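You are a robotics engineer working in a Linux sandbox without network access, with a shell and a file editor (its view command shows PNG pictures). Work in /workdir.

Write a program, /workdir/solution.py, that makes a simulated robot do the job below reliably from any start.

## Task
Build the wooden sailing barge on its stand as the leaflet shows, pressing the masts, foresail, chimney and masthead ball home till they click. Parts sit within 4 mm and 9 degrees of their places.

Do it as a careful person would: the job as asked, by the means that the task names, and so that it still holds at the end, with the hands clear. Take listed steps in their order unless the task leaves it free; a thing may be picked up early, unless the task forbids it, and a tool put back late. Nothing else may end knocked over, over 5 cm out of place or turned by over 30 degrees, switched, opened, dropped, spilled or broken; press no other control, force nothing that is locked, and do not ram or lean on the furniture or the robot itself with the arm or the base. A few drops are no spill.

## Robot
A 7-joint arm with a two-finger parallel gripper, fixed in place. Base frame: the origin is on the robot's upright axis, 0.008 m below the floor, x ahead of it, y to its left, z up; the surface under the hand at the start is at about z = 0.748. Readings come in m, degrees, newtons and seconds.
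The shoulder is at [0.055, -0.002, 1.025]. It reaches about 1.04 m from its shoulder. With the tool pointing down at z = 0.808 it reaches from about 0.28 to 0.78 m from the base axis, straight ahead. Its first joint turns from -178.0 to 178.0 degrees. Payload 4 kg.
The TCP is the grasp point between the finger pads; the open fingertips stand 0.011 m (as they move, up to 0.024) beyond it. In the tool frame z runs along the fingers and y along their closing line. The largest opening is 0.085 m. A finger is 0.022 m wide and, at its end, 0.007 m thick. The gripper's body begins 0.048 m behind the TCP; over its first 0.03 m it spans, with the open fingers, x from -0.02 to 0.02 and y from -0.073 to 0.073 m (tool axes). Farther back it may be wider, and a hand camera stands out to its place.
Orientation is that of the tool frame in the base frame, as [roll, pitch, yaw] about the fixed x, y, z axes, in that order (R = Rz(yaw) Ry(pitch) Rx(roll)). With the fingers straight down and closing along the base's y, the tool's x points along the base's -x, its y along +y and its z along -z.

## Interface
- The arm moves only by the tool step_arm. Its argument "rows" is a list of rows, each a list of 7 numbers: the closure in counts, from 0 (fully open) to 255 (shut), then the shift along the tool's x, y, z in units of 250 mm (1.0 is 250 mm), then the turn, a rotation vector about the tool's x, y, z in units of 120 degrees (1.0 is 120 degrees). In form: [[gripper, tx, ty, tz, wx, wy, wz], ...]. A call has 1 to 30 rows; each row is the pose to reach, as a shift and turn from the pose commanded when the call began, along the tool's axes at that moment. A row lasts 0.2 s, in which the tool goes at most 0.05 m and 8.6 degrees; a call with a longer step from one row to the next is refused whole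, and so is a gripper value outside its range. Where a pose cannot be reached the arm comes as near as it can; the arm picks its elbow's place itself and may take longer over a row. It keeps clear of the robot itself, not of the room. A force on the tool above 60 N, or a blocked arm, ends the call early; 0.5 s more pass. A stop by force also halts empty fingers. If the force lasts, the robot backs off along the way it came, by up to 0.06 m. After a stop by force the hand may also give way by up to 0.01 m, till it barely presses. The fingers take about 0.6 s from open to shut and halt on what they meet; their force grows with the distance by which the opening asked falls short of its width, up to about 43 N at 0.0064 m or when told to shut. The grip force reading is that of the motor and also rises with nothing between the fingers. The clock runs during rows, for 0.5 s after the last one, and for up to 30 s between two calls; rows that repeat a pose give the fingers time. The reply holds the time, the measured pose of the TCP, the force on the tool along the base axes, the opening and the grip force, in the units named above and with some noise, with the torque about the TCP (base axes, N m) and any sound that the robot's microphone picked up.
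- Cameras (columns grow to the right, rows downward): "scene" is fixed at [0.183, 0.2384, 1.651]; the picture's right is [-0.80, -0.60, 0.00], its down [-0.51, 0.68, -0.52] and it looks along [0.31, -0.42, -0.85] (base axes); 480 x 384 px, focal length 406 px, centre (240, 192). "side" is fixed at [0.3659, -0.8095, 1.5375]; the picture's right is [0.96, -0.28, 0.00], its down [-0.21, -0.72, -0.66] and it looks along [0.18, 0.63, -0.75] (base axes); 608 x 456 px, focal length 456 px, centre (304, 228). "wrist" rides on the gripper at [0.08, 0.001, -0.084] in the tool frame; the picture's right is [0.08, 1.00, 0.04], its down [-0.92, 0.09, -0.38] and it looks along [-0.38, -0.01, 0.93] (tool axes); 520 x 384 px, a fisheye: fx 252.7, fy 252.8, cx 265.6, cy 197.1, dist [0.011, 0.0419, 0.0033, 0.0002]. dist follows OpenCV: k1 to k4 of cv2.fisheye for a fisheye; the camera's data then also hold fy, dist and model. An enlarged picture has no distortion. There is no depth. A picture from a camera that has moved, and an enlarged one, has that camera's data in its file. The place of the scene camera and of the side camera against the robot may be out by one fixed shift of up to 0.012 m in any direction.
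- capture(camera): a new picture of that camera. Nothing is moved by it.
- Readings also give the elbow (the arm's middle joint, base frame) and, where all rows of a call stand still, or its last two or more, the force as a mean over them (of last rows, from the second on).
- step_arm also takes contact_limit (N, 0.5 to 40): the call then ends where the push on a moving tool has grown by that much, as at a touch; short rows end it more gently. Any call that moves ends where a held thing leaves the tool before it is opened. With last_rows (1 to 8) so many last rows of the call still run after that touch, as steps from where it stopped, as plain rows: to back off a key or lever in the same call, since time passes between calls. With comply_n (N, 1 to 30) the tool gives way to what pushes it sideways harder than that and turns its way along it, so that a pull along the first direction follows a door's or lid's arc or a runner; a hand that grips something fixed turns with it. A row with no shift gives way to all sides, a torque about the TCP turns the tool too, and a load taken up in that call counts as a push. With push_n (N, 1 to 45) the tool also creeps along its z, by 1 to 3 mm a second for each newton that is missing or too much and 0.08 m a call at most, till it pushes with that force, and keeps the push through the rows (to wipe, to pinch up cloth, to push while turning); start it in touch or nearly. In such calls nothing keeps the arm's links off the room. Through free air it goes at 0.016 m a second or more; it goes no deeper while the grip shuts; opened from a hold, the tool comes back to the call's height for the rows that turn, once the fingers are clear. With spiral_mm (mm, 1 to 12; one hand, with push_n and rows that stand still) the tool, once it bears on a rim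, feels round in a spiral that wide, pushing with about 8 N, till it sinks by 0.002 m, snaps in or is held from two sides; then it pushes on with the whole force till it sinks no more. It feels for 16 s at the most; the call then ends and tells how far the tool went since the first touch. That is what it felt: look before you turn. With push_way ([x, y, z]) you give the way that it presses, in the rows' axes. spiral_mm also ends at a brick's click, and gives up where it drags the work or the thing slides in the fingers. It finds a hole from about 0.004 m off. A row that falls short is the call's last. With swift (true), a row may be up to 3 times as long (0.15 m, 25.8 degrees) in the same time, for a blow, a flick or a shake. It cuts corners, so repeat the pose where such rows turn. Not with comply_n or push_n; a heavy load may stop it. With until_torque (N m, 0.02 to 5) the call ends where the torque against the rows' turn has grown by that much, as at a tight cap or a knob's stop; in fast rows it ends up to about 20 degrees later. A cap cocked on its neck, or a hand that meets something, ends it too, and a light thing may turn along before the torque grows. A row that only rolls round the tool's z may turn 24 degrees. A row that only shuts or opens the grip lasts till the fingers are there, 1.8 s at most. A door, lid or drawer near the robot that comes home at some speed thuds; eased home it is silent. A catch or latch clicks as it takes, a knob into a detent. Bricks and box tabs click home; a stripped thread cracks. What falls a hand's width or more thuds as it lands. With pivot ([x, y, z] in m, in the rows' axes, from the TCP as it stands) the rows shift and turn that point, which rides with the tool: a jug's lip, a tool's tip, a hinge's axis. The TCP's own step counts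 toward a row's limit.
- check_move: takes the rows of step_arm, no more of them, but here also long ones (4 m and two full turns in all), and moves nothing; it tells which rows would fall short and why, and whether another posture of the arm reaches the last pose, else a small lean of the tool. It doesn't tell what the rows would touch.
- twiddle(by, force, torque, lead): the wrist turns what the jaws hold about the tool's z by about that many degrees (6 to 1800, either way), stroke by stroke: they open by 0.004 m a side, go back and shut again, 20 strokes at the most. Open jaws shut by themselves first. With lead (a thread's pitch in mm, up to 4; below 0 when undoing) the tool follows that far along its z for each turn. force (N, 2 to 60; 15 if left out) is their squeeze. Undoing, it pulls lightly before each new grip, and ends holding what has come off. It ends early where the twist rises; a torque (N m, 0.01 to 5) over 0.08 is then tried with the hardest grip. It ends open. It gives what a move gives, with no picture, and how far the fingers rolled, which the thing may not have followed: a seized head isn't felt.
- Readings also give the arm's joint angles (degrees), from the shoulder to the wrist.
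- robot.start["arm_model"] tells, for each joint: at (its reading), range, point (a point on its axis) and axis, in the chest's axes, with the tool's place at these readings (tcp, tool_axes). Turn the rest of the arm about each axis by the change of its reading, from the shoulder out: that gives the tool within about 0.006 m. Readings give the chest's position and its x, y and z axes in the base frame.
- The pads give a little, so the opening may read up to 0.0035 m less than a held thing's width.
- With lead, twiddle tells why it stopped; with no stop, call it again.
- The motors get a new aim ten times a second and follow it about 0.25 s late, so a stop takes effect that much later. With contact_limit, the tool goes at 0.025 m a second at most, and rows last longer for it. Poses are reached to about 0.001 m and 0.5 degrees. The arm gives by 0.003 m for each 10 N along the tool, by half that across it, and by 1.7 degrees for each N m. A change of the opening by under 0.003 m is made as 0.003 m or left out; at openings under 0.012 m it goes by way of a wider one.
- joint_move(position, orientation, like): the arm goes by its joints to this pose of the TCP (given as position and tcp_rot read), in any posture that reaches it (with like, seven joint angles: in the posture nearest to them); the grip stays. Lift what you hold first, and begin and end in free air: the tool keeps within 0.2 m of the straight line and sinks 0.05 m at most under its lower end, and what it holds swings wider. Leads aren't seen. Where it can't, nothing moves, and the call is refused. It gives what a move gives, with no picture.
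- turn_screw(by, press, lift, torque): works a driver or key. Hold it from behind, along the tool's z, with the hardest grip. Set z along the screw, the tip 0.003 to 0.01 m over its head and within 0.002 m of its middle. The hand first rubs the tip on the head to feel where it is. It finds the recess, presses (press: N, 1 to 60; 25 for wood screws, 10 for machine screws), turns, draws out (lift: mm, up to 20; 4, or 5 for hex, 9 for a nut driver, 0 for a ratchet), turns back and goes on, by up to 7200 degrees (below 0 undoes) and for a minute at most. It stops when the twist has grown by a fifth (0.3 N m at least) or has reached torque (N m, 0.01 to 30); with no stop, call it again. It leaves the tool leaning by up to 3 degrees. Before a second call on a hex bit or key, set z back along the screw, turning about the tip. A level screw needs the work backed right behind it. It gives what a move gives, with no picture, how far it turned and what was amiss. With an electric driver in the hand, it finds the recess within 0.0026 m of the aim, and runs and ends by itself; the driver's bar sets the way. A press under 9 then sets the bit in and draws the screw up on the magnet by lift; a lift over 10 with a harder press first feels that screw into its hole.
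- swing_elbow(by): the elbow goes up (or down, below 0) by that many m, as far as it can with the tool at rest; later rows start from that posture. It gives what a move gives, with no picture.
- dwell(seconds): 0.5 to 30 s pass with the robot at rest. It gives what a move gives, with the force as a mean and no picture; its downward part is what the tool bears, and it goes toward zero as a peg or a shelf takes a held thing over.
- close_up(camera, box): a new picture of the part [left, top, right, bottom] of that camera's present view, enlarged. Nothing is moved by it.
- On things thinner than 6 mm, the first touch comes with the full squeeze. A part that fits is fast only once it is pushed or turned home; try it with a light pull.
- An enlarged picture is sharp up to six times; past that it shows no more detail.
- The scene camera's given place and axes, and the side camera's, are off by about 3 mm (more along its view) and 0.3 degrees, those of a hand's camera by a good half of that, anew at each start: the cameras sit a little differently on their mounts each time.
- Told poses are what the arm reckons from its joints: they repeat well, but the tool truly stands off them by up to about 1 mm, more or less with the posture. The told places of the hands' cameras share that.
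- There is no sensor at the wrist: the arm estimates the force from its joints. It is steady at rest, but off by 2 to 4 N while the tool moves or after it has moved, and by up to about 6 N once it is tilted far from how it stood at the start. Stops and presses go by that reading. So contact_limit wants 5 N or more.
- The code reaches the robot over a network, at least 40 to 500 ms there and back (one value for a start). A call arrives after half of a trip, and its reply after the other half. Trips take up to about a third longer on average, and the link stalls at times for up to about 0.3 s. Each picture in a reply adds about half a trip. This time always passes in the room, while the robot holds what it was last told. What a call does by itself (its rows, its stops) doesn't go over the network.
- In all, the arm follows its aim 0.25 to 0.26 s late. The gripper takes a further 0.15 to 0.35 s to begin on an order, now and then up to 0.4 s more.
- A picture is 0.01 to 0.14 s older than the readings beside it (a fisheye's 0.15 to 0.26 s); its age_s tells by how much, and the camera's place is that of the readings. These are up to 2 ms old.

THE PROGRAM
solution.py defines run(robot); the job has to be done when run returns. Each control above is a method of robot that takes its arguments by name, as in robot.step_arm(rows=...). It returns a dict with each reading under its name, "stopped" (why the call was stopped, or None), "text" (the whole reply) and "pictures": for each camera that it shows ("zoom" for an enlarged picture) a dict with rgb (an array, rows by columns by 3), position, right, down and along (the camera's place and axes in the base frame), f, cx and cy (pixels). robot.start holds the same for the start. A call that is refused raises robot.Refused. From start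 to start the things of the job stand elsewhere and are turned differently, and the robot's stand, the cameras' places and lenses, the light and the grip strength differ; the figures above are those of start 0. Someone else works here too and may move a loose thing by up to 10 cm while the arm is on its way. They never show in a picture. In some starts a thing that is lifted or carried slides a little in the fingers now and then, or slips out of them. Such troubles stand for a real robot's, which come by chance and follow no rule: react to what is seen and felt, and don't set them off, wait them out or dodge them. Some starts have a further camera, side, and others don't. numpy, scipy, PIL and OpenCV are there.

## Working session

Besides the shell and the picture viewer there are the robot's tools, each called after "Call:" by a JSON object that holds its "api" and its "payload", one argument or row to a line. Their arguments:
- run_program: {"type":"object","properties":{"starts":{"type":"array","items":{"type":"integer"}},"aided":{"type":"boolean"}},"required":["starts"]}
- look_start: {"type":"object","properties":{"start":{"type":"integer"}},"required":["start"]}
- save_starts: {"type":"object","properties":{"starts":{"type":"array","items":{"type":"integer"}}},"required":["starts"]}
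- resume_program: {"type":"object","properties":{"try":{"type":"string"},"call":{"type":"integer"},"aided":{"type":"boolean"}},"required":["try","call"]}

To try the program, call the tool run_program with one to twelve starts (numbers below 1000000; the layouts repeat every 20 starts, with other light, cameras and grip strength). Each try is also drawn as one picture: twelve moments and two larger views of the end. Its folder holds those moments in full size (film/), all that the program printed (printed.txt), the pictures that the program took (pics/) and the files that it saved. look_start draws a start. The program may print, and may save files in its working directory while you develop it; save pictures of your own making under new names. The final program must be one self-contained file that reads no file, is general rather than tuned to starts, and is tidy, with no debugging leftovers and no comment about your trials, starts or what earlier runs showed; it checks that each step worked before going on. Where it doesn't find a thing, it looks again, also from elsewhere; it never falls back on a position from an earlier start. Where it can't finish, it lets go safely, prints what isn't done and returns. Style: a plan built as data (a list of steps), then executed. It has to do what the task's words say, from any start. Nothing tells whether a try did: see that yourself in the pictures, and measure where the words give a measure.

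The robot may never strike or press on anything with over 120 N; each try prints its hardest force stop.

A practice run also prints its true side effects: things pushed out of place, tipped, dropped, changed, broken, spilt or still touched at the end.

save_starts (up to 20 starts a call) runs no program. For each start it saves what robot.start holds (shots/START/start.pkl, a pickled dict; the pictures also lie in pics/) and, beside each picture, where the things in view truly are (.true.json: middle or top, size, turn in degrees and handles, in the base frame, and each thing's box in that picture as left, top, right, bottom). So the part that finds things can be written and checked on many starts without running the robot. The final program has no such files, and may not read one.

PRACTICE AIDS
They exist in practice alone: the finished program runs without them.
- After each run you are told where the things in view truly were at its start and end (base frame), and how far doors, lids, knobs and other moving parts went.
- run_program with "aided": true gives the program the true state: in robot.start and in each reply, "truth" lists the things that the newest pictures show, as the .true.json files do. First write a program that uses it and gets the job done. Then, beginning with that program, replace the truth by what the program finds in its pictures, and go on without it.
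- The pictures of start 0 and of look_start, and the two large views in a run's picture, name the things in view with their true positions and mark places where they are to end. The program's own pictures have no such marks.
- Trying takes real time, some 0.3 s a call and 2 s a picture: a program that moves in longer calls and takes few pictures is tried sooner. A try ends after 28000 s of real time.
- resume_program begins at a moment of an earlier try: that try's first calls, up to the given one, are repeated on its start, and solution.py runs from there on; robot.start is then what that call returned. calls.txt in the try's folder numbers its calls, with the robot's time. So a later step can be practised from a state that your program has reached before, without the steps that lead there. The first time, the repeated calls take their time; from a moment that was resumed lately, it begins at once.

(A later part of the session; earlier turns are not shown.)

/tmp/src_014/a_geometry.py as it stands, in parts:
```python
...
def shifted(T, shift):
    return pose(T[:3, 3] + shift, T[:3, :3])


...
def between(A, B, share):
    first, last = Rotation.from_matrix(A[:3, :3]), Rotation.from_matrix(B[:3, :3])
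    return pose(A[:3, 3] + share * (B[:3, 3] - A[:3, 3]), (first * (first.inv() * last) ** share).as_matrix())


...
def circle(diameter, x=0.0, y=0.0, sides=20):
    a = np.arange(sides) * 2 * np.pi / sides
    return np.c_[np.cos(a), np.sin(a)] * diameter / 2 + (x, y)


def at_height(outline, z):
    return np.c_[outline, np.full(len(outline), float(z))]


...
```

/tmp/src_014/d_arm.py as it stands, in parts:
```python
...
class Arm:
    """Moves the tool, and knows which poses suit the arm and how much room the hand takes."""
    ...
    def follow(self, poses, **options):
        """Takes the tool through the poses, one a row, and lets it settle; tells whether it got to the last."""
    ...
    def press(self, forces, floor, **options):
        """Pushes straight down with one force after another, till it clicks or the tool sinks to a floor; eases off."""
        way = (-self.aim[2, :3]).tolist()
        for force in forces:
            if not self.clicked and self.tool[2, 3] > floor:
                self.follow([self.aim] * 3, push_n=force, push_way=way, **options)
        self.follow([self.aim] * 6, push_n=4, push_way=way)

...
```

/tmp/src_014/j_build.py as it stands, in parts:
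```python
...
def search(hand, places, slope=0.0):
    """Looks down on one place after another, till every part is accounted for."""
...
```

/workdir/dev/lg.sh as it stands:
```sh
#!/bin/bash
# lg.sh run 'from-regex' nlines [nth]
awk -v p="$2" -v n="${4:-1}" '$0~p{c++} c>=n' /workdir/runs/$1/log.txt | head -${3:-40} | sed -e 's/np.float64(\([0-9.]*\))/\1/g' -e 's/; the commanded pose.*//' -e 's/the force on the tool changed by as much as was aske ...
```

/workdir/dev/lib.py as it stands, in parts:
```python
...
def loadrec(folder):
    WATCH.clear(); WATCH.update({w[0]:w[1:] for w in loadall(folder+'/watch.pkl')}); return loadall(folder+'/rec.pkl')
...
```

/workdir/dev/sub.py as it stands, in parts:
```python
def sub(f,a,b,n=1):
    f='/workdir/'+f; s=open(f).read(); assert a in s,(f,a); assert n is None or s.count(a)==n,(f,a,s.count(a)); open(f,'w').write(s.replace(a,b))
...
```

Call:
{"api": "run_program", "payload": {
  "starts": [2,6,8,9,10,11,12,15],
  "aided": true
}}

```text
start 2: the program ran to its end; ended at 984 s after 548 calls; force stops 0; side effects: none; picture: runs/014_start2/film.png
truly, at the start (base frame, m): rudder middle [0.4, 0.256, 0.76], turned -86.0 degrees; leeboard middle [0.44, 0.221, 0.755], turned 97.0 degrees; leeboard middle [0.438, -0.289, 0.747], turned 106.0 degrees; deck cabin middle [0.483, 0.37, 0.754], turned 156.0 degrees; long hatch cover middle [0.445, 0.057, 0.761], turned 81.0 degrees; toy barrel middle [0.354, -0.06, 0.75], turned -6.0 degrees; toy barrel middle [0.422, -0.177, 0.747], turned -102.0 degrees; toy barrel middle [0.375, -0.181, 0.75], turned 167.0 degrees; toy barrel middle [0.374, 0.015, 0.75], turned 127.0 degrees; short hatch cover middle [0.427, -0.104, 0.757], turned -137.0 degrees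; lifebuoy middle [0.365, 0.106, 0.743], turned 98.0 degrees; windlass middle [0.479, -0.355, 0.748], turned -60.0 degrees; topsail middle [0.737, 0.05, 0.76], turned -107.0 degrees; stove chimney middle [0.381, 0.191, 0.746], turned 40.0 degrees; small mast middle [0.702, 0.27, 0.797], turned -88.0 degrees; main mast middle [0.718, -0.241, 0.83], turned -88.0 degrees
truly, at the end (base frame, m): rudder middle [0.631, 0.171, 0.789], turned -88.0 degrees; leeboard middle [0.595, 0.018, 0.789], turned -88.0 degrees; leeboard middle [0.677, 0.021, 0.789], turned -88.0 degrees; deck cabin middle [0.634, 0.09, 0.811], turned 92.0 degrees; long hatch cover middle [0.636, 0.019, 0.81], turned 92.0 degrees; toy barrel middle [0.636, 0.008, 0.822], turned 79.0 degrees; toy barrel middle [0.635, 0.052, 0.822], turned -71.0 degrees; toy barrel middle [0.636, 0.03, 0.822], turned -41.0 degrees; toy barrel middle [0.637, -0.015, 0.822], turned 169.0 degrees; short hatch cover middle [0.639, -0.077, 0.809], turned -88.0 degrees; lifebuoy middle [0.639, -0.077, 0.816], turned 111.0 degrees; windlass middle [0.64, -0.114, 0.805], turned -88.0 degrees; topsail middle [0.637, -0.005, 0.938], turned -88.0 degrees; stove chimney middle [0.634, 0.09, 0.829], turned 17.0 degrees; small mast middle [0.631, 0.149, 0.846], turned -88.0 degrees; main mast middle [0.636, 0.007, 0.881], turned -88.0 degrees
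The barge is built.
calls 548 real 1390 cpu 118

start 6: the program ran to its end; ended at 945 s after 569 calls; force stops 0; side effects: none; picture: runs/014_start6/film.png
truly, at the start (base frame, m): rudder middle [0.619, 0.151, 0.768], turned 12.0 degrees; leeboard middle [0.595, 0.069, 0.76], turned 9.0 degrees; leeboard middle [0.454, -0.385, 0.756], turned -14.0 degrees; deck cabin middle [0.511, 0.059, 0.767], turned 158.0 degrees; long hatch cover middle [0.448, -0.199, 0.763], turned 156.0 degrees; toy barrel middle [0.402, -0.111, 0.754], turned 49.0 degrees; toy barrel middle [0.415, -0.047, 0.754], turned 71.0 degrees; toy barrel middle [0.494, -0.337, 0.763], turned -44.0 degrees; toy barrel middle [0.533, -0.333, 0.763], turned -102.0 degrees; short hatch cover middle [0.592, -0.384, 0.765], turned -53.0 degrees; lifebuoy middle [0.472, -0.493, 0.748], turned -10.0 degrees; windlass middle [0.565, -0.446, 0.761], turned -56.0 degrees; topsail middle [0.686, 0.083, 0.766], turned 148.0 degrees; stove chimney middle [0.456, 0.182, 0.75], turned 65.0 degrees; small mast middle [0.76, 0.124, 0.803], turned -91.0 degrees; main mast middle [0.75, -0.401, 0.837], turned -91.0 degrees
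truly, at the end (base frame, m): rudder middle [0.682, 0.025, 0.795], turned -91.0 degrees; leeboard middle [0.636, -0.129, 0.795], turned -91.0 degrees; leeboard middle [0.721, -0.131, 0.795], turned -91.0 degrees; deck cabin middle [0.68, -0.059, 0.818], turned -91.0 degrees; long hatch cover middle [0.679, -0.13, 0.816], turned -91.0 degrees; toy barrel middle [0.678, -0.165, 0.829], turned -159.0 degrees; toy barrel middle [0.679, -0.141, 0.829], turned 109.0 degrees; toy barrel middle [0.68, -0.096, 0.829], turned 24.0 degrees; toy barrel middle [0.679, -0.118, 0.829], turned -54.0 degrees; short hatch cover middle [0.676, -0.23, 0.816], turned -91.0 degrees; lifebuoy middle [0.676, -0.23, 0.822], turned 164.0 degrees; windlass middle [0.676, -0.266, 0.811], turned -91.0 degrees; topsail middle [0.678, -0.156, 0.948], turned -91.0 degrees; stove chimney middle [0.68, -0.059, 0.836], turned -1.0 degrees; small mast middle [0.681, 0.003, 0.854], turned -91.0 degrees; main mast middle [0.678, -0.143, 0.889], turned -91.0 degrees
The barge is built.
calls 569 real 1351 cpu 106

start 8: the program ran to its end; ended at 1102 s after 621 calls; force stops 0; side effects: none; picture: runs/014_start8/film.png
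truly, at the start (base frame, m): rudder middle [0.671, 0.081, 0.763], turned -59.0 degrees; leeboard middle [0.491, 0.096, 0.741], turned 9.0 degrees; leeboard middle [0.594, -0.503, 0.745], turned -168.0 degrees; deck cabin middle [0.695, 0.158, 0.757], turned -131.0 degrees; long hatch cover middle [0.558, -0.066, 0.756], turned 161.0 degrees; toy barrel middle [0.535, -0.22, 0.753], turned 38.0 degrees; toy barrel middle [0.48, -0.222, 0.744], turned -179.0 degrees; toy barrel middle [0.567, -0.136, 0.753], turned 107.0 degrees; toy barrel middle [0.492, -0.163, 0.741], turned -94.0 degrees; short hatch cover middle [0.42, -0.42, 0.746], turned 96.0 degrees; lifebuoy middle [0.647, -0.371, 0.746], turned 45.0 degrees; windlass middle [0.439, -0.325, 0.742], turned -54.0 degrees; topsail middle [0.755, 0.115, 0.755], turned -1.0 degrees; stove chimney middle [0.577, 0.191, 0.748], turned 60.0 degrees; small mast middle [0.837, 0.132, 0.793], turned -94.0 degrees; main mast middle [0.799, -0.402, 0.828], turned -94.0 degrees
truly, at the end (base frame, m): rudder middle [0.75, 0.037, 0.785], turned -94.0 degrees; leeboard middle [0.697, -0.118, 0.785], turned -94.0 degrees; leeboard middle [0.783, -0.124, 0.785], turned -94.0 degrees; deck cabin middle [0.745, -0.048, 0.808], turned -94.0 degrees; long hatch cover middle [0.74, -0.121, 0.807], turned 86.0 degrees; toy barrel middle [0.741, -0.11, 0.819], turned -34.0 degrees; toy barrel middle [0.74, -0.133, 0.819], turned -163.0 degrees; toy barrel middle [0.738, -0.156, 0.819], turned -36.0 degrees; toy barrel middle [0.743, -0.086, 0.819], turned 44.0 degrees; short hatch cover middle [0.733, -0.222, 0.806], turned -94.0 degrees; lifebuoy middle [0.734, -0.222, 0.813], turned 38.0 degrees; windlass middle [0.73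, -0.26, 0.802], turned 86.0 degrees; topsail middle [0.738, -0.147, 0.942], turned -94.0 degrees; stove chimney middle [0.745, -0.048, 0.827], turned 12.0 degrees; small mast middle [0.749, 0.015, 0.845], turned -94.0 degrees; main mast middle [0.739, -0.134, 0.881], turned -94.0 degrees
The barge is built.
calls 621 real 1556 cpu 134

start 9: the program ran to its end; ended at 811 s after 463 calls; force stops 0; side effects: none; picture: runs/014_start9/film.png
truly, at the start (base frame, m): rudder middle [0.599, 0.153, 0.773], turned 161.0 degrees; leeboard middle [0.619, 0.33, 0.75], turned 136.0 degrees; leeboard middle [0.538, -0.295, 0.759], turned 30.0 degrees; deck cabin middle [0.529, 0.17, 0.766], turned 143.0 degrees; long hatch cover middle [0.617, -0.084, 0.765], turned 72.0 degrees; toy barrel middle [0.466, -0.082, 0.753], turned -30.0 degrees; toy barrel middle [0.497, -0.215, 0.751], turned 81.0 degrees; toy barrel middle [0.648, -0.259, 0.762], turned -156.0 degrees; toy barrel middle [0.524, -0.052, 0.762], turned -110.0 degrees; short hatch cover middle [0.6, -0.191, 0.764], turned 19.0 degrees; lifebuoy middle [0.536, -0.157, 0.755], turned -8.0 degrees; windlass middle [0.413, 0.009, 0.751], turned 7.0 degrees; topsail middle [0.699, 0.251, 0.765], turned -140.0 degrees; stove chimney middle [0.467, 0.281, 0.749], turned 42.0 degrees; small mast middle [0.785, 0.26, 0.803], turned -87.0 degrees; main mast middle [0.812, -0.284, 0.839], turned -87.0 degrees
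truly, at the end (base frame, m): rudder middle [0.708, 0.152, 0.795], turned -87.0 degrees; leeboard middle [0.674, -0.011, 0.795], turned -87.0 degrees; leeboard middle [0.761, -0.006, 0.795], turned -87.0 degrees; deck cabin middle [0.713, 0.066, 0.818], turned 94.0 degrees; long hatch cover middle [0.718, -0.01, 0.817], turned -87.0 degrees; toy barrel middle [0.717, 0.002, 0.83], turned -55.0 degrees; toy barrel middle [0.716, 0.026, 0.83], turned 126.0 degrees; toy barrel middle [0.721, -0.045, 0.83], turned -133.0 degrees; toy barrel middle [0.719, -0.021, 0.83], turned 50.0 degrees; short hatch cover middle [0.724, -0.111, 0.816], turned 94.0 degrees; lifebuoy middle [0.724, -0.112, 0.823], turned -154.0 degrees; windlass middle [0.726, -0.149, 0.812], turned 93.0 degrees; topsail middle [0.699, 0.251, 0.765], turned -140.0 degrees; stove chimney middle [0.713, 0.066, 0.837], turned 54.0 degrees; small mast middle [0.785, 0.26, 0.803], turned -87.0 degrees; main mast middle [0.812, -0.284, 0.839], turned -87.0 degrees
TROUBLE short hatch cover it is no longer where it was
Stopped at the foresail: it does not click home.
Not done: foresail, main mast, small mast, topsail, masthead ball.
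calls 463 real 1149 cpu 82

start 10: the program ran to its end; ended at 988 s after 540 calls; force stops 0; side effects: none; picture: runs/014_start10/film.png
truly, at the start (base frame, m): rudder middle [0.598, -0.009, 0.77], turned 60.0 degrees; leeboard middle [0.527, 0.147, 0.754], turned 176.0 degrees; leeboard middle [0.536, -0.331, 0.758], turned -174.0 degrees; deck cabin middle [0.489, 0.033, 0.761], turned 69.0 degrees; long hatch cover middle [0.483, -0.091, 0.761], turned -25.0 degrees; toy barrel middle [0.391, -0.158, 0.752], turned -75.0 degrees; toy barrel middle [0.533, -0.012, 0.76], turned -169.0 degrees; toy barrel middle [0.453, -0.335, 0.752], turned -175.0 degrees; toy barrel middle [0.503, -0.514, 0.752], turned -152.0 degrees; short hatch cover middle [0.373, -0.237, 0.754], turned -165.0 degrees; lifebuoy middle [0.489, -0.401, 0.754], turned -114.0 degrees; windlass middle [0.567, -0.232, 0.758], turned 171.0 degrees; topsail middle [0.755, 0.039, 0.763], turned -44.0 degrees; stove chimney middle [0.641, 0.211, 0.748], turned -162.0 degrees; small mast middle [0.778, 0.102, 0.798], turned -94.0 degrees; main mast middle [0.743, -0.4, 0.831], turned -94.0 degrees
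truly, at the end (base frame, m): rudder middle [0.696, 0.013, 0.79], turned -93.0 degrees; leeboard middle [0.647, -0.133, 0.791], turned -93.0 degrees; leeboard middle [0.728, -0.138, 0.791], turned -93.0 degrees; deck cabin middle [0.692, -0.068, 0.812], turned 86.0 degrees; long hatch cover middle [0.687, -0.136, 0.811], turned 86.0 degrees; toy barrel middle [0.689, -0.125, 0.823], turned 5.0 degrees; toy barrel middle [0.686, -0.146, 0.823], turned -164.0 degrees; toy barrel middle [0.69, -0.104, 0.823], turned 59.0 degrees; toy barrel middle [0.685, -0.169, 0.823], turned -93.0 degrees; short hatch cover middle [0.682, -0.232, 0.81], turned -94.0 degrees; lifebuoy middle [0.682, -0.232, 0.817], turned -20.0 degrees; windlass middle [0.68, -0.267, 0.806], turned -94.0 degrees; topsail middle [0.362, -0.388, 0.754], turned 45.0 degrees; stove chimney middle [0.692, -0.068, 0.83], turned 11.0 degrees; small mast middle [0.778, 0.103, 0.798], turned -94.0 degrees; main mast middle [0.743, -0.399, 0.831], turned -94.0 degrees
TROUBLE starboard leeboard it is no longer where it was
TROUBLE windlass the fingers did not close on it squarely
TROUBLE windlass it is no longer where it was
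Stopped at the foresail: it does not click home.
Not done: foresail, main mast, small mast, topsail, masthead ball.
calls 540 real 1416 cpu 139

start 11: the program ran to its end; ended at 1413 s after 684 calls; force stops 0; side effects: none; picture: runs/014_start11/film.png
truly, at the start (base frame, m): rudder middle [0.6, 0.193, 0.778], turned 29.0 degrees; leeboard middle [0.484, 0.134, 0.753], turned 173.0 degrees; leeboard middle [0.586, -0.312, 0.765], turned 12.0 degrees; deck cabin middle [0.518, 0.055, 0.769], turned 51.0 degrees; long hatch cover middle [0.459, -0.068, 0.762], turned -87.0 degrees; toy barrel middle [0.646, -0.063, 0.767], turned -130.0 degrees; toy barrel middle [0.658, -0.308, 0.767], turned 26.0 degrees; toy barrel middle [0.633, -0.099, 0.767], turned 32.0 degrees; toy barrel middle [0.576, -0.178, 0.767], turned 33.0 degrees; short hatch cover middle [0.591, -0.028, 0.77], turned 60.0 degrees; lifebuoy middle [0.613, -0.206, 0.761], turned 173.0 degrees; windlass middle [0.569, -0.463, 0.757], turned -162.0 degrees; topsail middle [0.732, 0.095, 0.77], turned 3.0 degrees; stove chimney middle [0.637, 0.098, 0.763], turned -173.0 degrees; small mast middle [0.802, 0.177, 0.807], turned -84.0 degrees; main mast middle [0.853, -0.339, 0.841], turned -84.0 degrees
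truly, at the end (base frame, m): rudder middle [0.732, 0.069, 0.799], turned -83.0 degrees; leeboard middle [0.709, -0.088, 0.799], turned -83.0 degrees; leeboard middle [0.792, -0.078, 0.799], turned -83.0 degrees; deck cabin middle [0.742, -0.013, 0.821], turned 97.0 degrees; long hatch cover middle [0.75, -0.084, 0.82], turned -83.0 degrees; toy barrel middle [0.747, -0.051, 0.832], turned -36.0 degrees; toy barrel middle [0.749, -0.073, 0.832], turned -82.0 degrees; toy barrel middle [0.755, -0.118, 0.832], turned -104.0 degrees; toy barrel middle [0.752, -0.095, 0.832], turned -140.0 degrees; short hatch cover middle [0.762, -0.182, 0.819], turned -83.0 degrees; lifebuoy middle [0.762, -0.182, 0.826], turned -158.0 degrees; windlass middle [0.766, -0.217, 0.815], turned 97.0 degrees; topsail middle [0.753, -0.108, 0.95], turned -84.0 degrees; stove chimney middle [0.742, -0.013, 0.839], turned 22.0 degrees; small mast middle [0.734, 0.048, 0.857], turned -83.0 degrees; main mast middle [0.752, -0.096, 0.892], turned -84.0 degrees
The barge is built.
calls 684 real 1951 cpu 106

start 12: the program ran to its end; ended at 1042 s after 572 calls; force stops 0; side effects: none; picture: runs/014_start12/film.png
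truly, at the start (base frame, m): rudder middle [0.495, 0.319, 0.779], turned -84.0 degrees; leeboard middle [0.43, 0.287, 0.754], turned 92.0 degrees; leeboard middle [0.514, -0.189, 0.763], turned -153.0 degrees; deck cabin middle [0.503, 0.376, 0.77], turned 169.0 degrees; long hatch cover middle [0.48, 0.13, 0.771], turned -102.0 degrees; toy barrel middle [0.525, 0.069, 0.768], turned 88.0 degrees; toy barrel middle [0.451, 0.008, 0.76], turned 69.0 degrees; toy barrel middle [0.405, -0.245, 0.76], turned 82.0 degrees; toy barrel middle [0.479, -0.314, 0.76], turned 91.0 degrees; short hatch cover middle [0.576, -0.006, 0.771], turned 157.0 degrees; lifebuoy middle [0.414, -0.086, 0.754], turned 67.0 degrees; windlass middle [0.591, -0.196, 0.767], turned -52.0 degrees; topsail middle [0.636, 0.247, 0.771], turned -166.0 degrees; stove chimney middle [0.429, 0.158, 0.756], turned -97.0 degrees; small mast middle [0.726, 0.307, 0.808], turned -85.0 degrees; main mast middle [0.768, -0.211, 0.842], turned -85.0 degrees
truly, at the end (base frame, m): rudder middle [0.658, 0.202, 0.8], turned -85.0 degrees; leeboard middle [0.629, 0.046, 0.8], turned -85.0 degrees; leeboard middle [0.713, 0.053, 0.8], turned -85.0 degrees; deck cabin middle [0.665, 0.12, 0.822], turned 95.0 degrees; long hatch cover middle [0.671, 0.048, 0.821], turned 95.0 degrees; toy barrel middle [0.668, 0.082, 0.833], turned -60.0 degrees; toy barrel middle [0.672, 0.037, 0.833], turned -26.0 degrees; toy barrel middle [0.67, 0.06, 0.833], turned -88.0 degrees; toy barrel middle [0.674, 0.015, 0.833], turned -17.0 degrees; short hatch cover middle [0.678, -0.049, 0.82], turned 95.0 degrees; lifebuoy middle [0.679, -0.049, 0.827], turned -120.0 degrees; windlass middle [0.682, -0.086, 0.816],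 turned -85.0 degrees; topsail middle [0.673, 0.024, 0.952], turned -85.0 degrees; stove chimney middle [0.665, 0.12, 0.84], turned 20.0 degrees; small mast middle [0.66, 0.181, 0.858], turned -85.0 degrees; main mast middle [0.671, 0.036, 0.893], turned -85.0 degrees
The barge is built.
calls 572 real 1507 cpu 167

start 15: the program ran to its end; ended at 1122 s after 739 calls; force stops 0; side effects: none; picture: runs/014_start15/film.png
truly, at the start (base frame, m): rudder middle [0.473, 0.149, 0.774], turned 145.0 degrees; leeboard middle [0.522, 0.275, 0.761], turned -143.0 degrees; leeboard middle [0.544, -0.293, 0.761], turned -103.0 degrees; deck cabin middle [0.381, 0.217, 0.759], turned -90.0 degrees; long hatch cover middle [0.331, -0.114, 0.758], turned -121.0 degrees; toy barrel middle [0.419, 0.08, 0.755], turned 148.0 degrees; toy barrel middle [0.404, -0.121, 0.755], turned 33.0 degrees; toy barrel middle [0.422, -0.048, 0.755], turned 21.0 degrees; toy barrel middle [0.461, -0.107, 0.764], turned -117.0 degrees; short hatch cover middle [0.399, 0.01, 0.758], turned 40.0 degrees; lifebuoy middle [0.517, -0.176, 0.758], turned -112.0 degrees; windlass middle [0.414, -0.322, 0.753], turned -60.0 degrees; topsail middle [0.706, 0.159, 0.766], turned -46.0 degrees; stove chimney middle [0.544, 0.163, 0.76], turned 155.0 degrees; small mast middle [0.745, 0.208, 0.803], turned -93.0 degrees; main mast middle [0.719, -0.307, 0.837], turned -93.0 degrees
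truly, at the end (base frame, m): rudder middle [0.665, 0.114, 0.795], turned -93.0 degrees; leeboard middle [0.615, -0.036, 0.795], turned -93.0 degrees; leeboard middle [0.699, -0.04, 0.795], turned -93.0 degrees; deck cabin middle [0.661, 0.032, 0.817], turned 87.0 degrees; long hatch cover middle [0.657, -0.038, 0.816], turned -93.0 degrees; toy barrel middle [0.658, -0.005, 0.828], turned -68.0 degrees; toy barrel middle [0.657, -0.027, 0.828], turned 88.0 degrees; toy barrel middle [0.656, -0.049, 0.828], turned 153.0 degrees; toy barrel middle [0.654, -0.071, 0.828], turned 89.0 degrees; short hatch cover middle [0.652, -0.137, 0.815], turned 87.0 degrees; lifebuoy middle [0.652, -0.136, 0.822], turned -143.0 degrees; windlass middle [0.65, -0.172, 0.811], turned -93.0 degrees; topsail middle [0.655, -0.063, 0.946], turned -93.0 degrees; stove chimney middle [0.661, 0.032, 0.835], turned 12.0 degrees; small mast middle [0.664, 0.093, 0.853], turned -93.0 degrees; main mast middle [0.656, -0.051, 0.887], turned -93.0 degrees
TROUBLE deck cabin the fingers met something on their way
TROUBLE deck cabin it is no longer where it was
TROUBLE deck cabin it slipped out of the fingers
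TROUBLE deck cabin it slipped out of the fingers
The barge is built.
calls 739 real 1686 cpu 183
```

```bash
cd /workdir && cp -r src /tmp/src_014; for s in 9 10; do echo "== $s"; dev/lg.sh 014_start$s 'insert foresail' 36 | grep -v close_up | cut -c1-170; done; cat /tmp/sim_a.txt | grep '@' | cut -c1-300; tail -1 /tmp/sim_a.txt | cut -c1-50
```

```text
== 9
insert foresail off [-0.32 0.37 0.35]
 #425 sa 3 t 736.90 [722.8 -99.3 904.7] F [0.4,-1.9,-0.8] op 16.1 j [-8,59,-29,45,48,85,77] mF[0.25,-1.59,0.36]
 #426 sa 6 t 738.70 [722.5 -82. 946.5] F [-0.6,-1.8,-0.9] op 16.1 j [-5,58,-29,40,47,90,79] mF[-0.61,-1.69,-0.72]
 #427 sa 3 t 740.60 [722.4 -82. 946.3] F [-0.7,-1.8,-0.9] op 85.2 j [-5,58,-29,40,47,90,79] mF[-0.67,-1.74,-0.89]
host hull [0.89 0.86 0.86] [0.02 -0.64 0. ] boat [-1.37 0.98 -0. ]
inspect foresail 1 0.87 [-0.01 0. 0.05] [-0.15 -1.44 0.1 ]
push 1.26 [-15. 690. 874. -8. -6. -57.] [8. 0. 51.] [1. 0.3 0.2]
 #429 sa 5 t 743.00 [721.7 -75.9 959.7] F [0.6,-0.2,-0.8] op 85.2 j [-4,58,-29,38,47,92,80] mF[0.62,-0.22,-1.1]
 #430 sa 3 t 745.30 [721.7 -76. 959.6] F [0.7,-0.2,-0.9] op 0.0 j [-4,58,-29,38,47,92,80] mF[0.61,-0.23,-0.86]
 #431 sa 29 t 751.80 [725.9 -180. 892.3] F [-0.3,-2.3,-0.5] op 0.0 j [-16,58,-16,43,23,77,-69] mF[-0.27,-2.19,-0.82]
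 #432 sa 9 cl6 t 754.30 [726.5 -180.8 873.7] F [0.2,-0.7,2.9] op 0.0 j [-16,59,-16,45,23,74,-69] mF[0.25,-0.7,2.77]
 #433 sa 5 {'push_n': 15} t 756.00 [727.4 -180.9 873.4] F [-2.2,-1.0,14.9] op 0.0 j [-16,59,-15,45,23,73,-69] mF[-1.53,-0.87,11.09]
 #434 sa 5 {'push_n': 21} t 757.70 [727.6 -182.8 872.3] F [-4.0,-1.4,19.5] op 0.0 j [-17,59,-15,46,23,73,-69] mF[-3.76,-1.18,18.56]
 #435 sa 5 {'push_n': 27} t 759.40 [727.9 -188.6 868.3] F [-5.4,-5.4,24.7] op 0.0 j [-17,59,-15,46,23,72,-69] mF[-5.44,-3.75,23.1]
 #436 sa 8 {'push_n': 4} t 761.60 [726.8 -181. 873.6] F [0.9,-1.5,3.4] op 0.0 j [-16,59,-15,45,23,74,-69] mF[-0.75,-1.94,9.51]
 #437 sa 6 t 763.50 [726. -180.7 893.1] F [0.7,-1.8,-1.6] op 0.0 j [-16,58,-15,43,22,77,-68] mF[0.55,-1.64,-1.49]
 #438 sa 3 t 765.60 [726. -180.6 892.9] F [0.7,-1.8,-1.6] op 84.7 j [-16,58,-15,43,22,77,-68] mF[0.69,-1.78,-1.58]
host hull [0.72 0.7 0.7 ] [0.07 0.02 -0. ] boat [-1.38 1.04 -0. ]
inspect foresail 1 0.90 [-0.03 0.05 0.32] [0.35 -2.19 0.07]
push 1.26 [-15. 690. 874. -8. -6. -57.] [8. 0. 51.] [1. 0.3 0.2]
 #440 sa 5 t 768.00 [726.1 -179.5 898. ] F [-0.3,-1.8,-0.5] op 84.7 j [-16,58,-15,42,22,77,-68] mF[-0.3,-1.81,-0.49]
 #441 sa 3 t 770.00 [726.1 -179.5 898. ] F [-0.3,-1.8,-0.5] op 0.0 j [-16,58,-15,42,22,77,-68] mF[-0.3,-1.82,-0.51]
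 #442 sa 5 t 771.80 [725.4 -180.5 892.5] F [0.8,-1.0,-0.7] op 0.0 j [-16,58,-15,43,22,76,-68] mF[0.7,-1.13,-0.77]
 #443 sa 9 cl6 t 774.20 [725.8 -180.2 873.6] F [0.0,-2.3,1.9] op 0.0 j [-16,59,-14,45,22,74,-69] mF[-0.05,-2.17,1.8]
 #444 sa 5 {'push_n': 15} t 775.90 [727.4 -180.3 873.4] F [-1.7,-1.7,14.1] op 0.0 j [-16,58,-14,46,22,72,-69] mF[-1.41,-1.89,10.72]
 #445 sa 5 {'push_n': 21} t 777.60 [727.8 -182.4 872. ] F [-4.0,-3.4,19.8] op 0.0 j [-16,58,-14,46,22,72,-69] mF[-3.53,-2.79,18.64]
 #446 sa 5 {'push_n': 27} t 779.30 [728.1 -187.8 868.6] F [-4.8,-7.0,25.3] op 0.0 j [-16,59,-14,46,22,71,-69] mF[-4.77,-5.89,23.67]
 #447 sa 8 {'push_n': 4} t 781.60 [726.4 -180.2 873.6] F [-0.1,-2.2,4.2] op 0.0 j [-16,58,-14,45,22,73,-69] mF[-0.74,-2.59,9.95]
 #448 sa 6 t 783.50 [725.8 -180.2 894.7] F [0.8,-1.9,-0.8] op 0.0 j [-16,58,-14,43,21,76,-68] mF[0.82,-1.81,-0.82]
 #449 sa 3 t 785.50 [725.8 -180.1 894.4] F [0.9,-1.9,-0.9] op 84.7 j [-16,58,-14,43,21,76,-68] mF[0.85,-1.9,-0.86]
host hull [0.77 0.74 0.74] [0.21 0.21 0. ] boat [-1.57 1.26 -0. ]
inspect foresail 1 0.91 [-0.03 0.09 0.26] [0.61 -2.3 0.26]
push 1.27 [-15. 690. 874. -8. -6. -57.] [8. 0. 51.] [1. 0.3 0.2]
== 10
insert foresail off [-0.03 0.45 0.36]
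 #500 sa 3 t 910.90 [681.5 -221. 893.6] F [-1.2,0.3,0.5] op 16.0 j [-12,53,1,52,15,73,95] mF[-1.5,0.73,1.11]
 #501 sa 6 t 912.90 [682.2 -209.7 937.4] F [-0.7,0.0,-1.6] op 16.0 j [-12,52,0,48,15,79,95] mF[-0.72,0.32,-1.39]
 #502 sa 3 t 915.00 [682.2 -209.7 937.2] F [-0.6,0.0,-1.6] op 85.3 j [-12,52,0,48,15,79,95] mF[-0.7,0.01,-1.58]
host hull [0.87 0.83 0.85] [0.02 -0.49 -0. ] boat [0.31 0.15 -0. ]
inspect foresail 1 0.60 [-0.01 0.1 -0.8 ] [-0.08 -0.56 0.1 ]
push 1.08 [-26. 685. 863. 0. -0. 97.] [8. 0. 45.] [-1. 0.3 0. ]
 #504 sa 5 t 917.60 [682.6 -207. 946.5] F [-3.1,1.8,-0.6] op 85.3 j [-11,51,0,47,15,80,95] mF[-3.14,1.66,-0.57]
 #505 sa 3 t 919.70 [682.6 -207.1 946.5] F [-3.1,1.7,-0.5] op 0.0 j [-11,51,0,47,15,80,95] mF[-3.15,1.64,-0.54]
 #506 sa 10 t 922.60 [676.2 -299.2 881.1] F [-1.1,1.3,-0.2] op 0.0 j [-27,62,-4,33,4,85,96] mF[-1.31,1.46,-0.94]
 #507 sa 9 cl6 t 925.10 [676. -299.3 864.2] F [-1.6,2.4,3.8] op 0.0 j [-27,63,-4,35,4,82,96] mF[-1.42,2.37,3.77]
 #508 sa 5 {'push_n': 15} t 926.90 [677.6 -301.1 863.9] F [-1.5,1.7,13.9] op 0.0 j [-27,63,-4,36,4,81,96] mF[-1.5,1.92,11.64]
 #509 sa 5 {'push_n': 21} t 928.60 [677.8 -301.4 863.7] F [-4.1,1.9,20.9] op 0.0 j [-27,63,-4,36,4,81,96] mF[-3.38,2.02,19.23]
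 #510 sa 5 {'push_n': 27} t 930.40 [677.7 -304.2 862.1] F [-5.9,0.6,25.8] op 0.0 j [-28,63,-4,36,4,80,96] mF[-5.6,1.29,24.71]
 #511 sa 5 {'push_n': 35} t 932.20 [676.9 -310.1 856.6] F [-6.1,-5.4,30.8] op 0.0 j [-28,63,-4,37,4,79,96] mF[-5.96,-3.31,29.37]
 #512 sa 8 {'push_n': 4} t 934.50 [676.2 -299.6 864. ] F [-1.4,0.5,4.3] op 0.0 j [-27,63,-4,35,4,82,96] mF[-2.13,0.13,12.05]
 #513 sa 6 t 936.50 [676. -299.6 884.5] F [-2.2,0.6,-0.7] op 0.0 j [-27,62,-4,32,4,85,96] mF[-1.99,0.58,-0.33]
 #514 sa 3 t 938.60 [676. -299.6 884.5] F [-2.4,0.5,-0.7] op 85.3 j [-27,62,-4,32,4,85,96] mF[-2.31,0.5,-0.74]
host hull [0.84 0.82 0.56] [0.53 0.38 -0. ] boat [-0.13 0.67 -0. ]
inspect foresail 1 0.82 [-0.04 0.29 -0.09] [2.15 -1.86 0.05]
push 1.09 [-26. 685. 863. 0. -0. 97.] [8. 0. 45.] [-1. 0.3 0. ]
 #516 sa 5 t 941.30 [676. -299.6 884.5] F [-2.4,0.6,-0.8] op 85.3 j [-27,62,-4,32,4,85,96] mF[-2.34,0.47,-0.73]
 #517 sa 3 t 943.60 [676. -299.6 884.5] F [-2.3,0.5,-0.7] op 0.0 j [-27,62,-4,32,4,85,96] mF[-2.35,0.49,-0.74]
 #518 sa 5 t 945.40 [676.4 -298.3 881.1] F [-1.7,0.5,-1.6] op 0.0 j [-27,62,-4,33,4,85,96] mF[-1.82,0.6,-1.38]
 #519 sa 9 cl6 t 947.90 [677. -298.9 864.3] F [-1.1,0.5,3.7] op 0.0 j [-27,63,-4,35,4,82,96] mF[-1.14,0.41,3.64]
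 #520 sa 5 {'push_n': 15} t 949.70 [678.7 -300. 863.7] F [-1.8,0.6,14.4] op 0.0 j [-27,63,-4,36,4,81,96] mF[-1.73,0.61,11.61]
 #521 sa 5 {'push_n': 21} t 951.50 [679. -300.4 863.4] F [-4.3,1.1,21.4] op 0.0 j [-27,63,-4,36,4,81,96] mF[-3.54,1.02,19.18]
 #522 sa 5 {'push_n': 27} t 953.20 [678.8 -303. 862. ] F [-4.9,-0.3,25.9] op 0.0 j [-28,63,-4,36,4,80,96] mF[-4.91,0.17,24.65]
 #523 sa 5 {'push_n': 35} t 955.00 [678.3 -309.8 855.8] F [-5.9,-6.3,29.5] op 0.0 j [-28,63,-4,37,4,79,96] mF[-5.45,-4.2,28.58]
 #524 sa 8 {'push_n': 4} t 957.40 [677.6 -299.5 863.9] F [-1.5,1.1,3.8] op 0.0 j [-27,63,-4,35,4,82,96] mF[-2.05,0.11,12.29]
 #525 sa 6 t 959.30 [676.6 -298.8 884.1] F [-2.0,2.0,-0.5] op 0.0 j [-27,62,-4,33,4,85,96] mF[-1.81,2.09,-0.5]
 #526 sa 3 t 961.50 [676.6 -298.7 884. ] F [-1.9,2.0,-0.5] op 85.3 j [-27,62,-4,33,4,85,96] mF[-1.8,1.97,-0.51]
host hull [0.85 0.84 0.79] [0.18 0.29 -0. ] boat [-0.44 0.83 -0. ]
31 takes 21 26s [('topsai', 6.0), ('starbo', 7.3), ('rudder', 7.8), ('TIP', 28.0)] [] set/port leeboard: no room for the  @take>draw_out>touch_top up[ 0.3  1.  -0. ] at[ 368. -121.  -48.] fit/port leeboard: no room for the  @take>draw_out>touch_top up[ 0.3  1.  -0. ] at[ 368. -121.  -48.]
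39 takes 22 22s [('port l', 13.2), ('topsai', 4.4)
```

View /workdir/runs/014_start6/film.png

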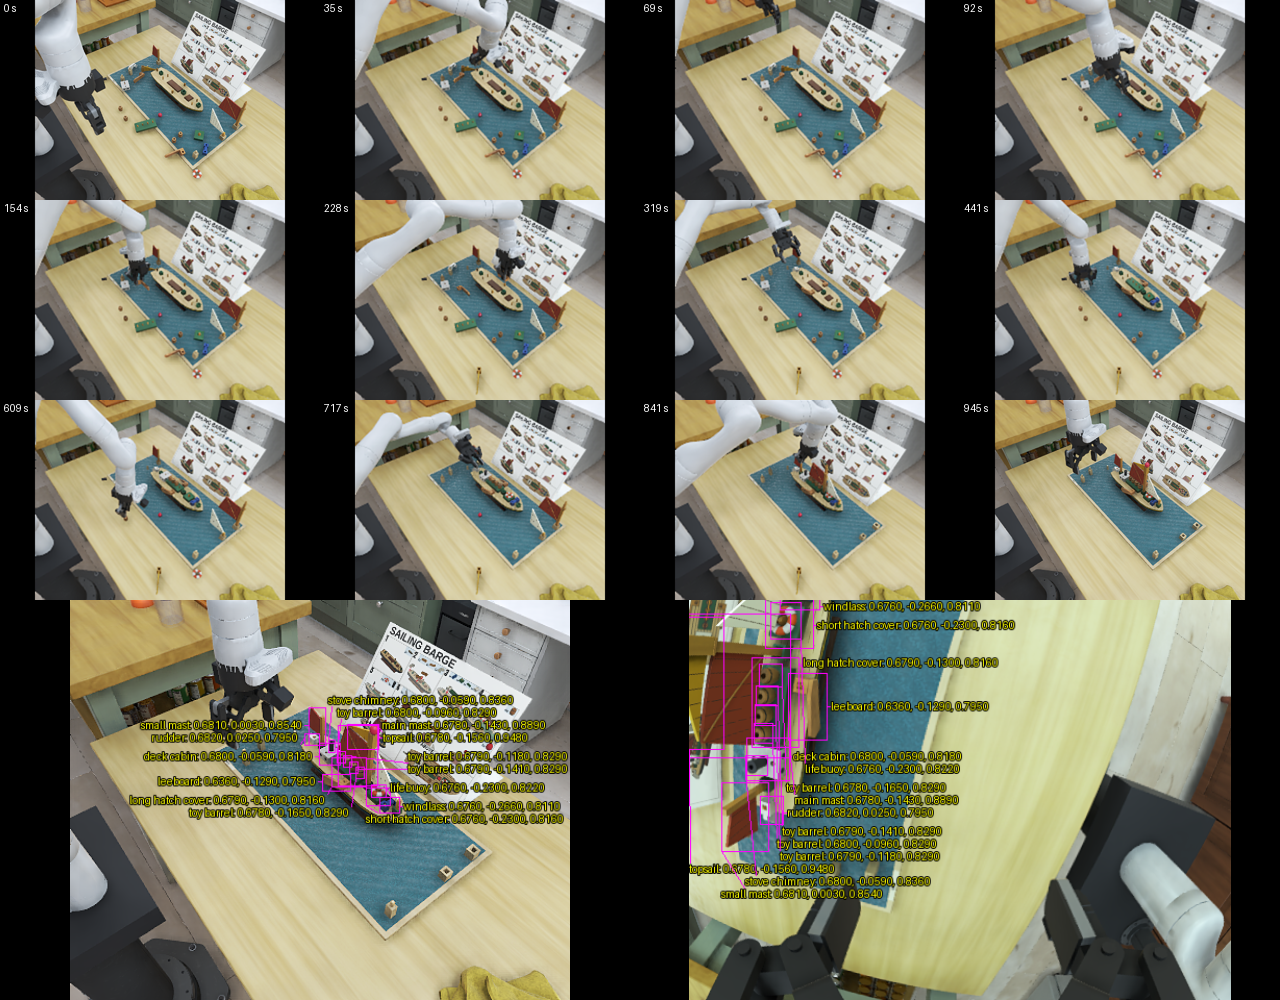

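```bash
cd /workdir && cat > dev/clicks.py <<'E'
import re,glob,sys
for d in sorted(sum((glob.glob('/workdir/runs/%s_start*'%a) for a in sys.argv[1:]),[])):
    out=[];cur=None
    for l in open(d+'/log.txt'):
        if l.startswith('STEP'):
            cur=l[5:].strip()
            if cur in('chimney','foresail','main mast','small mast','masthead ball'): out.append('| '+cur[:5])
            else: cur=None
        if not cur: continue
        if l.startswith('push'): out.append('P')
        m=re.search(r"push_n': (\d+)",l); f=re.search(r' F \[(.*?)\]',l)
        if m and int(m.group(1))>9: out.append('%.0f'%float(f.group(1).split(',')[2]))
        if 'snap' in l or 'click' in l and 'heard' in l: out.append('*'+('' if m and int(m.group(1))>9 else 'late' if m else 'free'))
        if 'pop' in l and 'heard' in l: out.append('POP')
    print(d.split('/')[-1][:3],d.split('start')[-1],*out)
E
python3 dev/clicks.py 011 012 013 014; dev/lg.sh 014_start11 'insert foresail' 18 | grep -v close_up | cut -c1-170;  dev/lg.sh 014_start6 'insert foresail' 18 | grep  'push\|insp' | cut -c1-170
```

```text
011 0 | chimn *free | fores | main  *free | small 3 *free | masth -0
011 1 | chimn *free | fores | main  *free | small | masth *free -3 -7 -6
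011 2 | chimn *free | fores *free | main 
011 3
012 4 | chimn 18 * | fores 17 * | main  *free POP *free POP *free POP
012 5 | chimn 18 * | fores 18 30 * | main 
012 6 | chimn 18 29 45 * | fores 4 20 40
012 7 | chimn 14 * | fores 18 29 44 *free | main 
013 0 | chimn 14 * | fores P -0 P P
013 10 | chimn 15 21 27 * | fores P 8 P P P P P
013 11 | chimn
013 13
013 2 | chimn 15 21 * | fores
013 6 | chimn 16 22 27 34 * | fores P P P P P P
013 8 | chimn
013 9 | chimn 15 21 26 35 45 45 P 14 * | fores P P P P P P
014 10 | chimn 15 21 26 34 * | fores P 14 21 26 31 P 14 21 26 30 P 14 22 26 30
014 11 | chimn 14 21 26 * | fores P 13 20 24 * | main  15 20 * | small 14 19 * | masth 14 *
014 12 | chimn 14 19 * | fores P 14 * | main  15 * | small 15 21 * | masth 14 *
014 15 | chimn 14 * | fores P 15 * | main  15 21 25 36 * | small 15 20 28 35 44 * | masth 15 *
014 2 | chimn 15 21 * | fores P 14 * | main  14 21 * | small 15 21 27 * | masth 15 20 26 34 45 46 *free
014 6 | chimn 16 21 27 35 * | fores P 15 * | main  14 * | small 15 * | masth 15 21 27 35 *
014 8 | chimn 15 * | fores P 14 * | main  14 * | small 15 20 * | masth 15 21 27 34 *
014 9 | chimn 14 * | fores P 15 20 25 P 14 20 25 P 14 21 25 31
insert foresail off [-0.3 0.87 0.84]
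 #485 sa 3 t 1006.90 [759.2 -163.1 905. ] F [-0.4,-0.3,-0.8] op 16.1 j [-5,64,-23,39,59,84,80] mF[-0.34,-0.14,-0.64]
 #486 sa 6 t 1009.10 [756.8 -136.7 938.3] F [0.1,-0.3,0.0] op 16.1 j [-2,63,-23,36,58,88,81] mF[-0.15,-0.39,-0.15]
 #487 sa 3 t 1011.50 [756.7 -136.4 938.1] F [-0.2,0.0,-0.4] op 84.8 j [-2,63,-23,36,58,89,82] mF[-0.16,-0.04,-0.24]
host hull [0.88 0.85 0.85] [0.36 0.31 -0. ] boat [-0.65 1.1 0. ]
inspect foresail 1 0.81 [-0.01 0.24 0.4 ] [0.02 -1.74 0.27]
push 1.91 [-19. 743. 877. -12. -16. -36.] [8. 0. 51.] [0.8 0.5 0.3]
 #489 sa 5 t 1014.50 [755.5 -130.7 946.4] F [0.5,0.3,-0.2] op 84.8 j [-1,63,-23,35,58,90,82] mF[0.47,0.29,-0.41]
 #490 sa 3 t 1017.20 [755.5 -130.6 946. ] F [0.4,0.4,-0.2] op 0.0 j [-1,63,-23,35,58,90,82] mF[0.5,0.26,-0.28]
 #491 sa 26 t 1023.50 [762.5 -241.2 895.1] F [-0.6,-0.8,0.4] op 0.0 j [-20,58,-18,45,32,66,-53] mF[-0.45,-0.73,-0.32]
 #492 sa 9 cl6 t 1026.30 [762.8 -240.8 875.6] F [0.1,-1.3,1.1] op 0.0 j [-20,59,-17,46,32,64,-54] mF[0.14,-1.32,1.06]
 #493 sa 5 {'push_n': 15} t 1028.20 [764.6 -241.9 875.2] F [-3.8,-0.9,13.4] op 0.0 j [-20,59,-17,47,32,62,-54] mF[-2.73,-0.77,10.16]
 #494 sa 5 {'push_n': 21} t 1030.20 [764.8 -244.2 873.4] F [-3.8,-1.7,19.8] op 0.0 j [-20,59,-17,48,32,62,-54] mF[-3.69,-1.27,17.99]
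 #495 sa 5 {'push_n': 27} t 1032.20 [764.7 -249.7 869.2] F [-4.1,-6.2,24.0] op 0.0 j [-20,59,-16,49,32,60,-55] mF[-4.4,-4.56,22.44] heard: snap
 #496 sa 8 {'push_n': 4} t 1034.80 [764.2 -242.7 874.4] F [0.8,-2.2,3.8] op 0.0 j [-20,59,-17,48,32,62,-54] mF[-1.42,-2.26,9.86]
 #497 sa 6 t 1036.90 [763.4 -241.4 893. ] F [-0.1,-1.5,-1.2] op 0.0 j [-19,58,-17,45,31,65,-52] mF[0.03,-1.41,-0.91]
 #498 sa 3 t 1039.30 [763.3 -241.4 892.8] F [0.0,-1.3,-0.9] op 85.2 j [-19,58,-17,45,31,65,-52] mF[0.04,-1.32,-1.06]
inspect foresail 1 0.77 [-0.04 0.07 2.67] [0.5 -0.96 -0.24]
push 1.13 [-26. 684. 870. 0. -0. 100.] [8. 0. 47.] [-1. 0.3 0. ]
 #458 sa 5 {'push_n': 15} t 770.20 [674.8 -301.5 868.7] F [-3.4,-0.2,14.9] op 0.0 j [-30,63,-14,36,13,82,96] mF[-2.1,-0.37,11.94] heard: snap
 #459 sa 8 {'push_n': 4} t 772.40 [674.6 -300. 868.9] F [-1.1,-0.6,3.4] op 0.0 j [-30,63,-14,36,13,82,96] mF[-0.41,-1.57,5.91]
```

```bash
cd /workdir && cat > /tmp/e3.py <<'E'
exec(open('/workdir/dev/sub.py').read())
between('src/d_arm.py','    def press(','    def raise_elbow','''    def press(self, forces, floor, stir=0.0, **options):
        """Pushes straight down with one force after another, till it clicks or the tool sinks to a floor; eases off.

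        The loaded arm bends aside, which would jam a peg: so the tool is steered back, and stirred if asked.
        """
        way, origin = (-self.aim[2, :3]).tolist(), self.tool[:3, 3]
        ring = [0 * X] * 2 + (list(at_height(circle(2 * stir, sides=10), 0)) if stir else []) + [0 * X]
        for force in forces:
            if not self.clicked and self.tool[2, 3] > floor:
                back = (origin - self.tool[:3, 3]).clip(-2, 2) * (X + Y)
                self.follow([shifted(self.aim, back + offset) for offset in ring], push_n=force, push_way=way, **options)
        self.follow([self.aim] * 6, push_n=4, push_way=way)

''')
E
python3 /tmp/e3.py; sed -n '430,434p' runs/014_start9/calls.txt | cut -c1-120
cat > dev/p_press.py <<'E'


def run(robot):
    a = Arm.__new__(Arm); a.robot = robot; a.clicked = False; a.note(robot.start); a.aim, a.rests, a.closure = a.tool, 1, 255.0
    note = a.note
    def n(r):
        note(r); print((a.tool[:3, 3]).round(1), r['force'], r.get('heard'), r['stopped'])
    a.note = n
    print(a.tool[:3, 3].round(1), robot.start['force'])
    a.press((9, 9, 12, 15, 18, 22, 27), a.tool[2, 3] - 5, 1.0)
E
cat src/a_geometry.py src/d_arm.py dev/p_press.py > solution.py; python3 - <<'E'
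exec(open('/workdir/dev/lib.py').read())
for s in (9,10):
    rec=loadrec('/workdir/runs/014_start%d'%s); print([(n,x[0],x[2].get('heard')) for n,x in enumerate(rec) if x[2].get('heard') or 'heard' in x[2]['text']]); print([list(x[2]) for x in rec if x[0]=='close_up'][0])
E
```

```text
430 745.3 s step_arm
431 751.8 s step_arm
432 754.3 s step_arm
433 756.0 s step_arm
434 757.7 s step_arm
[(399, 'step_arm', 'snap')]
['stopped', 'text', '1.87 times; it has an f, cx and cy of its own', 'truth', 'pictures']
[(472, 'step_arm', 'snap')]
['stopped', 'text', '1.76 times; it has an f, cx and cy of its own', 'truth', 'pictures']
```

Call:
{"api": "resume_program", "payload": {
  "try": "014_start9",
  "call": 432
}}

```text
start 9: the program ran to its end; ended at 782 s after 8 calls; force stops 0; side effects: barge fore is still touched; picture: runs/015_start9/film.png
truly, at the start (base frame, m): rudder middle [0.599, 0.153, 0.773], turned 161.0 degrees; leeboard middle [0.619, 0.33, 0.75], turned 136.0 degrees; leeboard middle [0.538, -0.295, 0.759], turned 30.0 degrees; deck cabin middle [0.529, 0.17, 0.766], turned 143.0 degrees; long hatch cover middle [0.617, -0.084, 0.765], turned 72.0 degrees; toy barrel middle [0.466, -0.082, 0.753], turned -30.0 degrees; toy barrel middle [0.497, -0.215, 0.751], turned 81.0 degrees; toy barrel middle [0.648, -0.259, 0.762], turned -156.0 degrees; toy barrel middle [0.524, -0.052, 0.762], turned -110.0 degrees; short hatch cover middle [0.6, -0.191, 0.764], turned 19.0 degrees; lifebuoy middle [0.536, -0.157, 0.755], turned -8.0 degrees; windlass middle [0.413, 0.009, 0.751], turned 7.0 degrees; topsail middle [0.699, 0.251, 0.765], turned -140.0 degrees; stove chimney middle [0.467, 0.281, 0.749], turned 42.0 degrees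; small mast middle [0.785, 0.26, 0.803], turned -87.0 degrees; main mast middle [0.812, -0.284, 0.839], turned -87.0 degrees
truly, at the end (base frame, m): rudder middle [0.71, 0.152, 0.795], turned -87.0 degrees; leeboard middle [0.674, -0.011, 0.795], turned -87.0 degrees; leeboard middle [0.762, -0.006, 0.795], turned -87.0 degrees; deck cabin middle [0.715, 0.066, 0.818], turned 93.0 degrees; long hatch cover middle [0.719, -0.01, 0.817], turned -87.0 degrees; toy barrel middle [0.718, 0.001, 0.83], turned -56.0 degrees; toy barrel middle [0.718, 0.026, 0.83], turned 125.0 degrees; toy barrel middle [0.721, -0.045, 0.83], turned -133.0 degrees; toy barrel middle [0.72, -0.021, 0.83], turned 50.0 degrees; short hatch cover middle [0.724, -0.111, 0.816], turned 93.0 degrees; lifebuoy middle [0.724, -0.112, 0.823], turned -154.0 degrees; windlass middle [0.726, -0.15, 0.812], turned 93.0 degrees; topsail middle [0.699, 0.251, 0.765], turned -140.0 degrees; stove chimney middle [0.715, 0.066, 0.837], turned 53.0 degrees; small mast middle [0.785, 0.26, 0.803], turned -87.0 degrees; main mast middle [0.812, -0.284, 0.839], turned -87.0 degrees
[ 726.7 -180.8  873.7] [0.2, -0.7, 2.9]
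[ 727.5 -181.3  873.5] [-0.3, -0.7, 9.2] None None
[ 727.1 -180.7  873.4] [-0.2, -0.3, 8.7] None None
[ 727.2 -181.1  873.3] [-0.6, -0.5, 12.4] None None
[ 727.1 -180.8  873.2] [-0.3, -1.2, 14.4] None None
[ 727.  -180.9  873. ] [-0.3, -1.8, 17.4] None None
[ 727.3 -184.1  870.9] [-2.5, -4.7, 22.7] None None
[ 727.4 -185.9  869.9] [-1.9, -8.3, 26.8] None None
[ 724.2 -179.9  873.9] [1.7, -3.4, 4.1] None None
```

```bash
cd /workdir && cat > /tmp/e3.py <<'E'
exec(open('/workdir/dev/sub.py').read())
between('src/d_arm.py','    def press(','    def raise_elbow','''    def press(self, forces, floor, stir=0.0, **options):
        """Pushes straight down with one force after another, till it clicks or the tool sinks to a floor; eases off.

        Under load the arm bends aside and the hull would tip: so the tool is steered back, and stirred if asked.
        """
        way, origin, steered = (-self.aim[2, :3]).tolist(), self.tool[:3, 3], np.zeros(3)
        ring = [0 * X] * 2 + (list(at_height(circle(2 * stir, sides=10), 0)) if stir else []) + [0 * X]
        for force in forces:
            if not self.clicked and self.tool[2, 3] > floor:
                back = (origin - self.tool[:3, 3]).clip(-4, 4) * (X + Y)
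                self.follow([shifted(self.aim, back + offset) for offset in ring], push_n=force, push_way=way, **options)
                steered += back
        self.follow([shifted(self.aim, -share * steered) for share in (0.4, 0.7, 0.9, 1, 1, 1)], push_n=4, push_way=way)

''')
E
python3 /tmp/e3.py; sed -i 's/a.press(.*/a.press((12, 18, 22, 26, 30, 34, 38, 42, 45), a.tool[2, 3] - 7, 1.0)/' dev/p_press.py; cat src/a_geometry.py src/d_arm.py dev/p_press.py > solution.py
```

```text
(no output)
```

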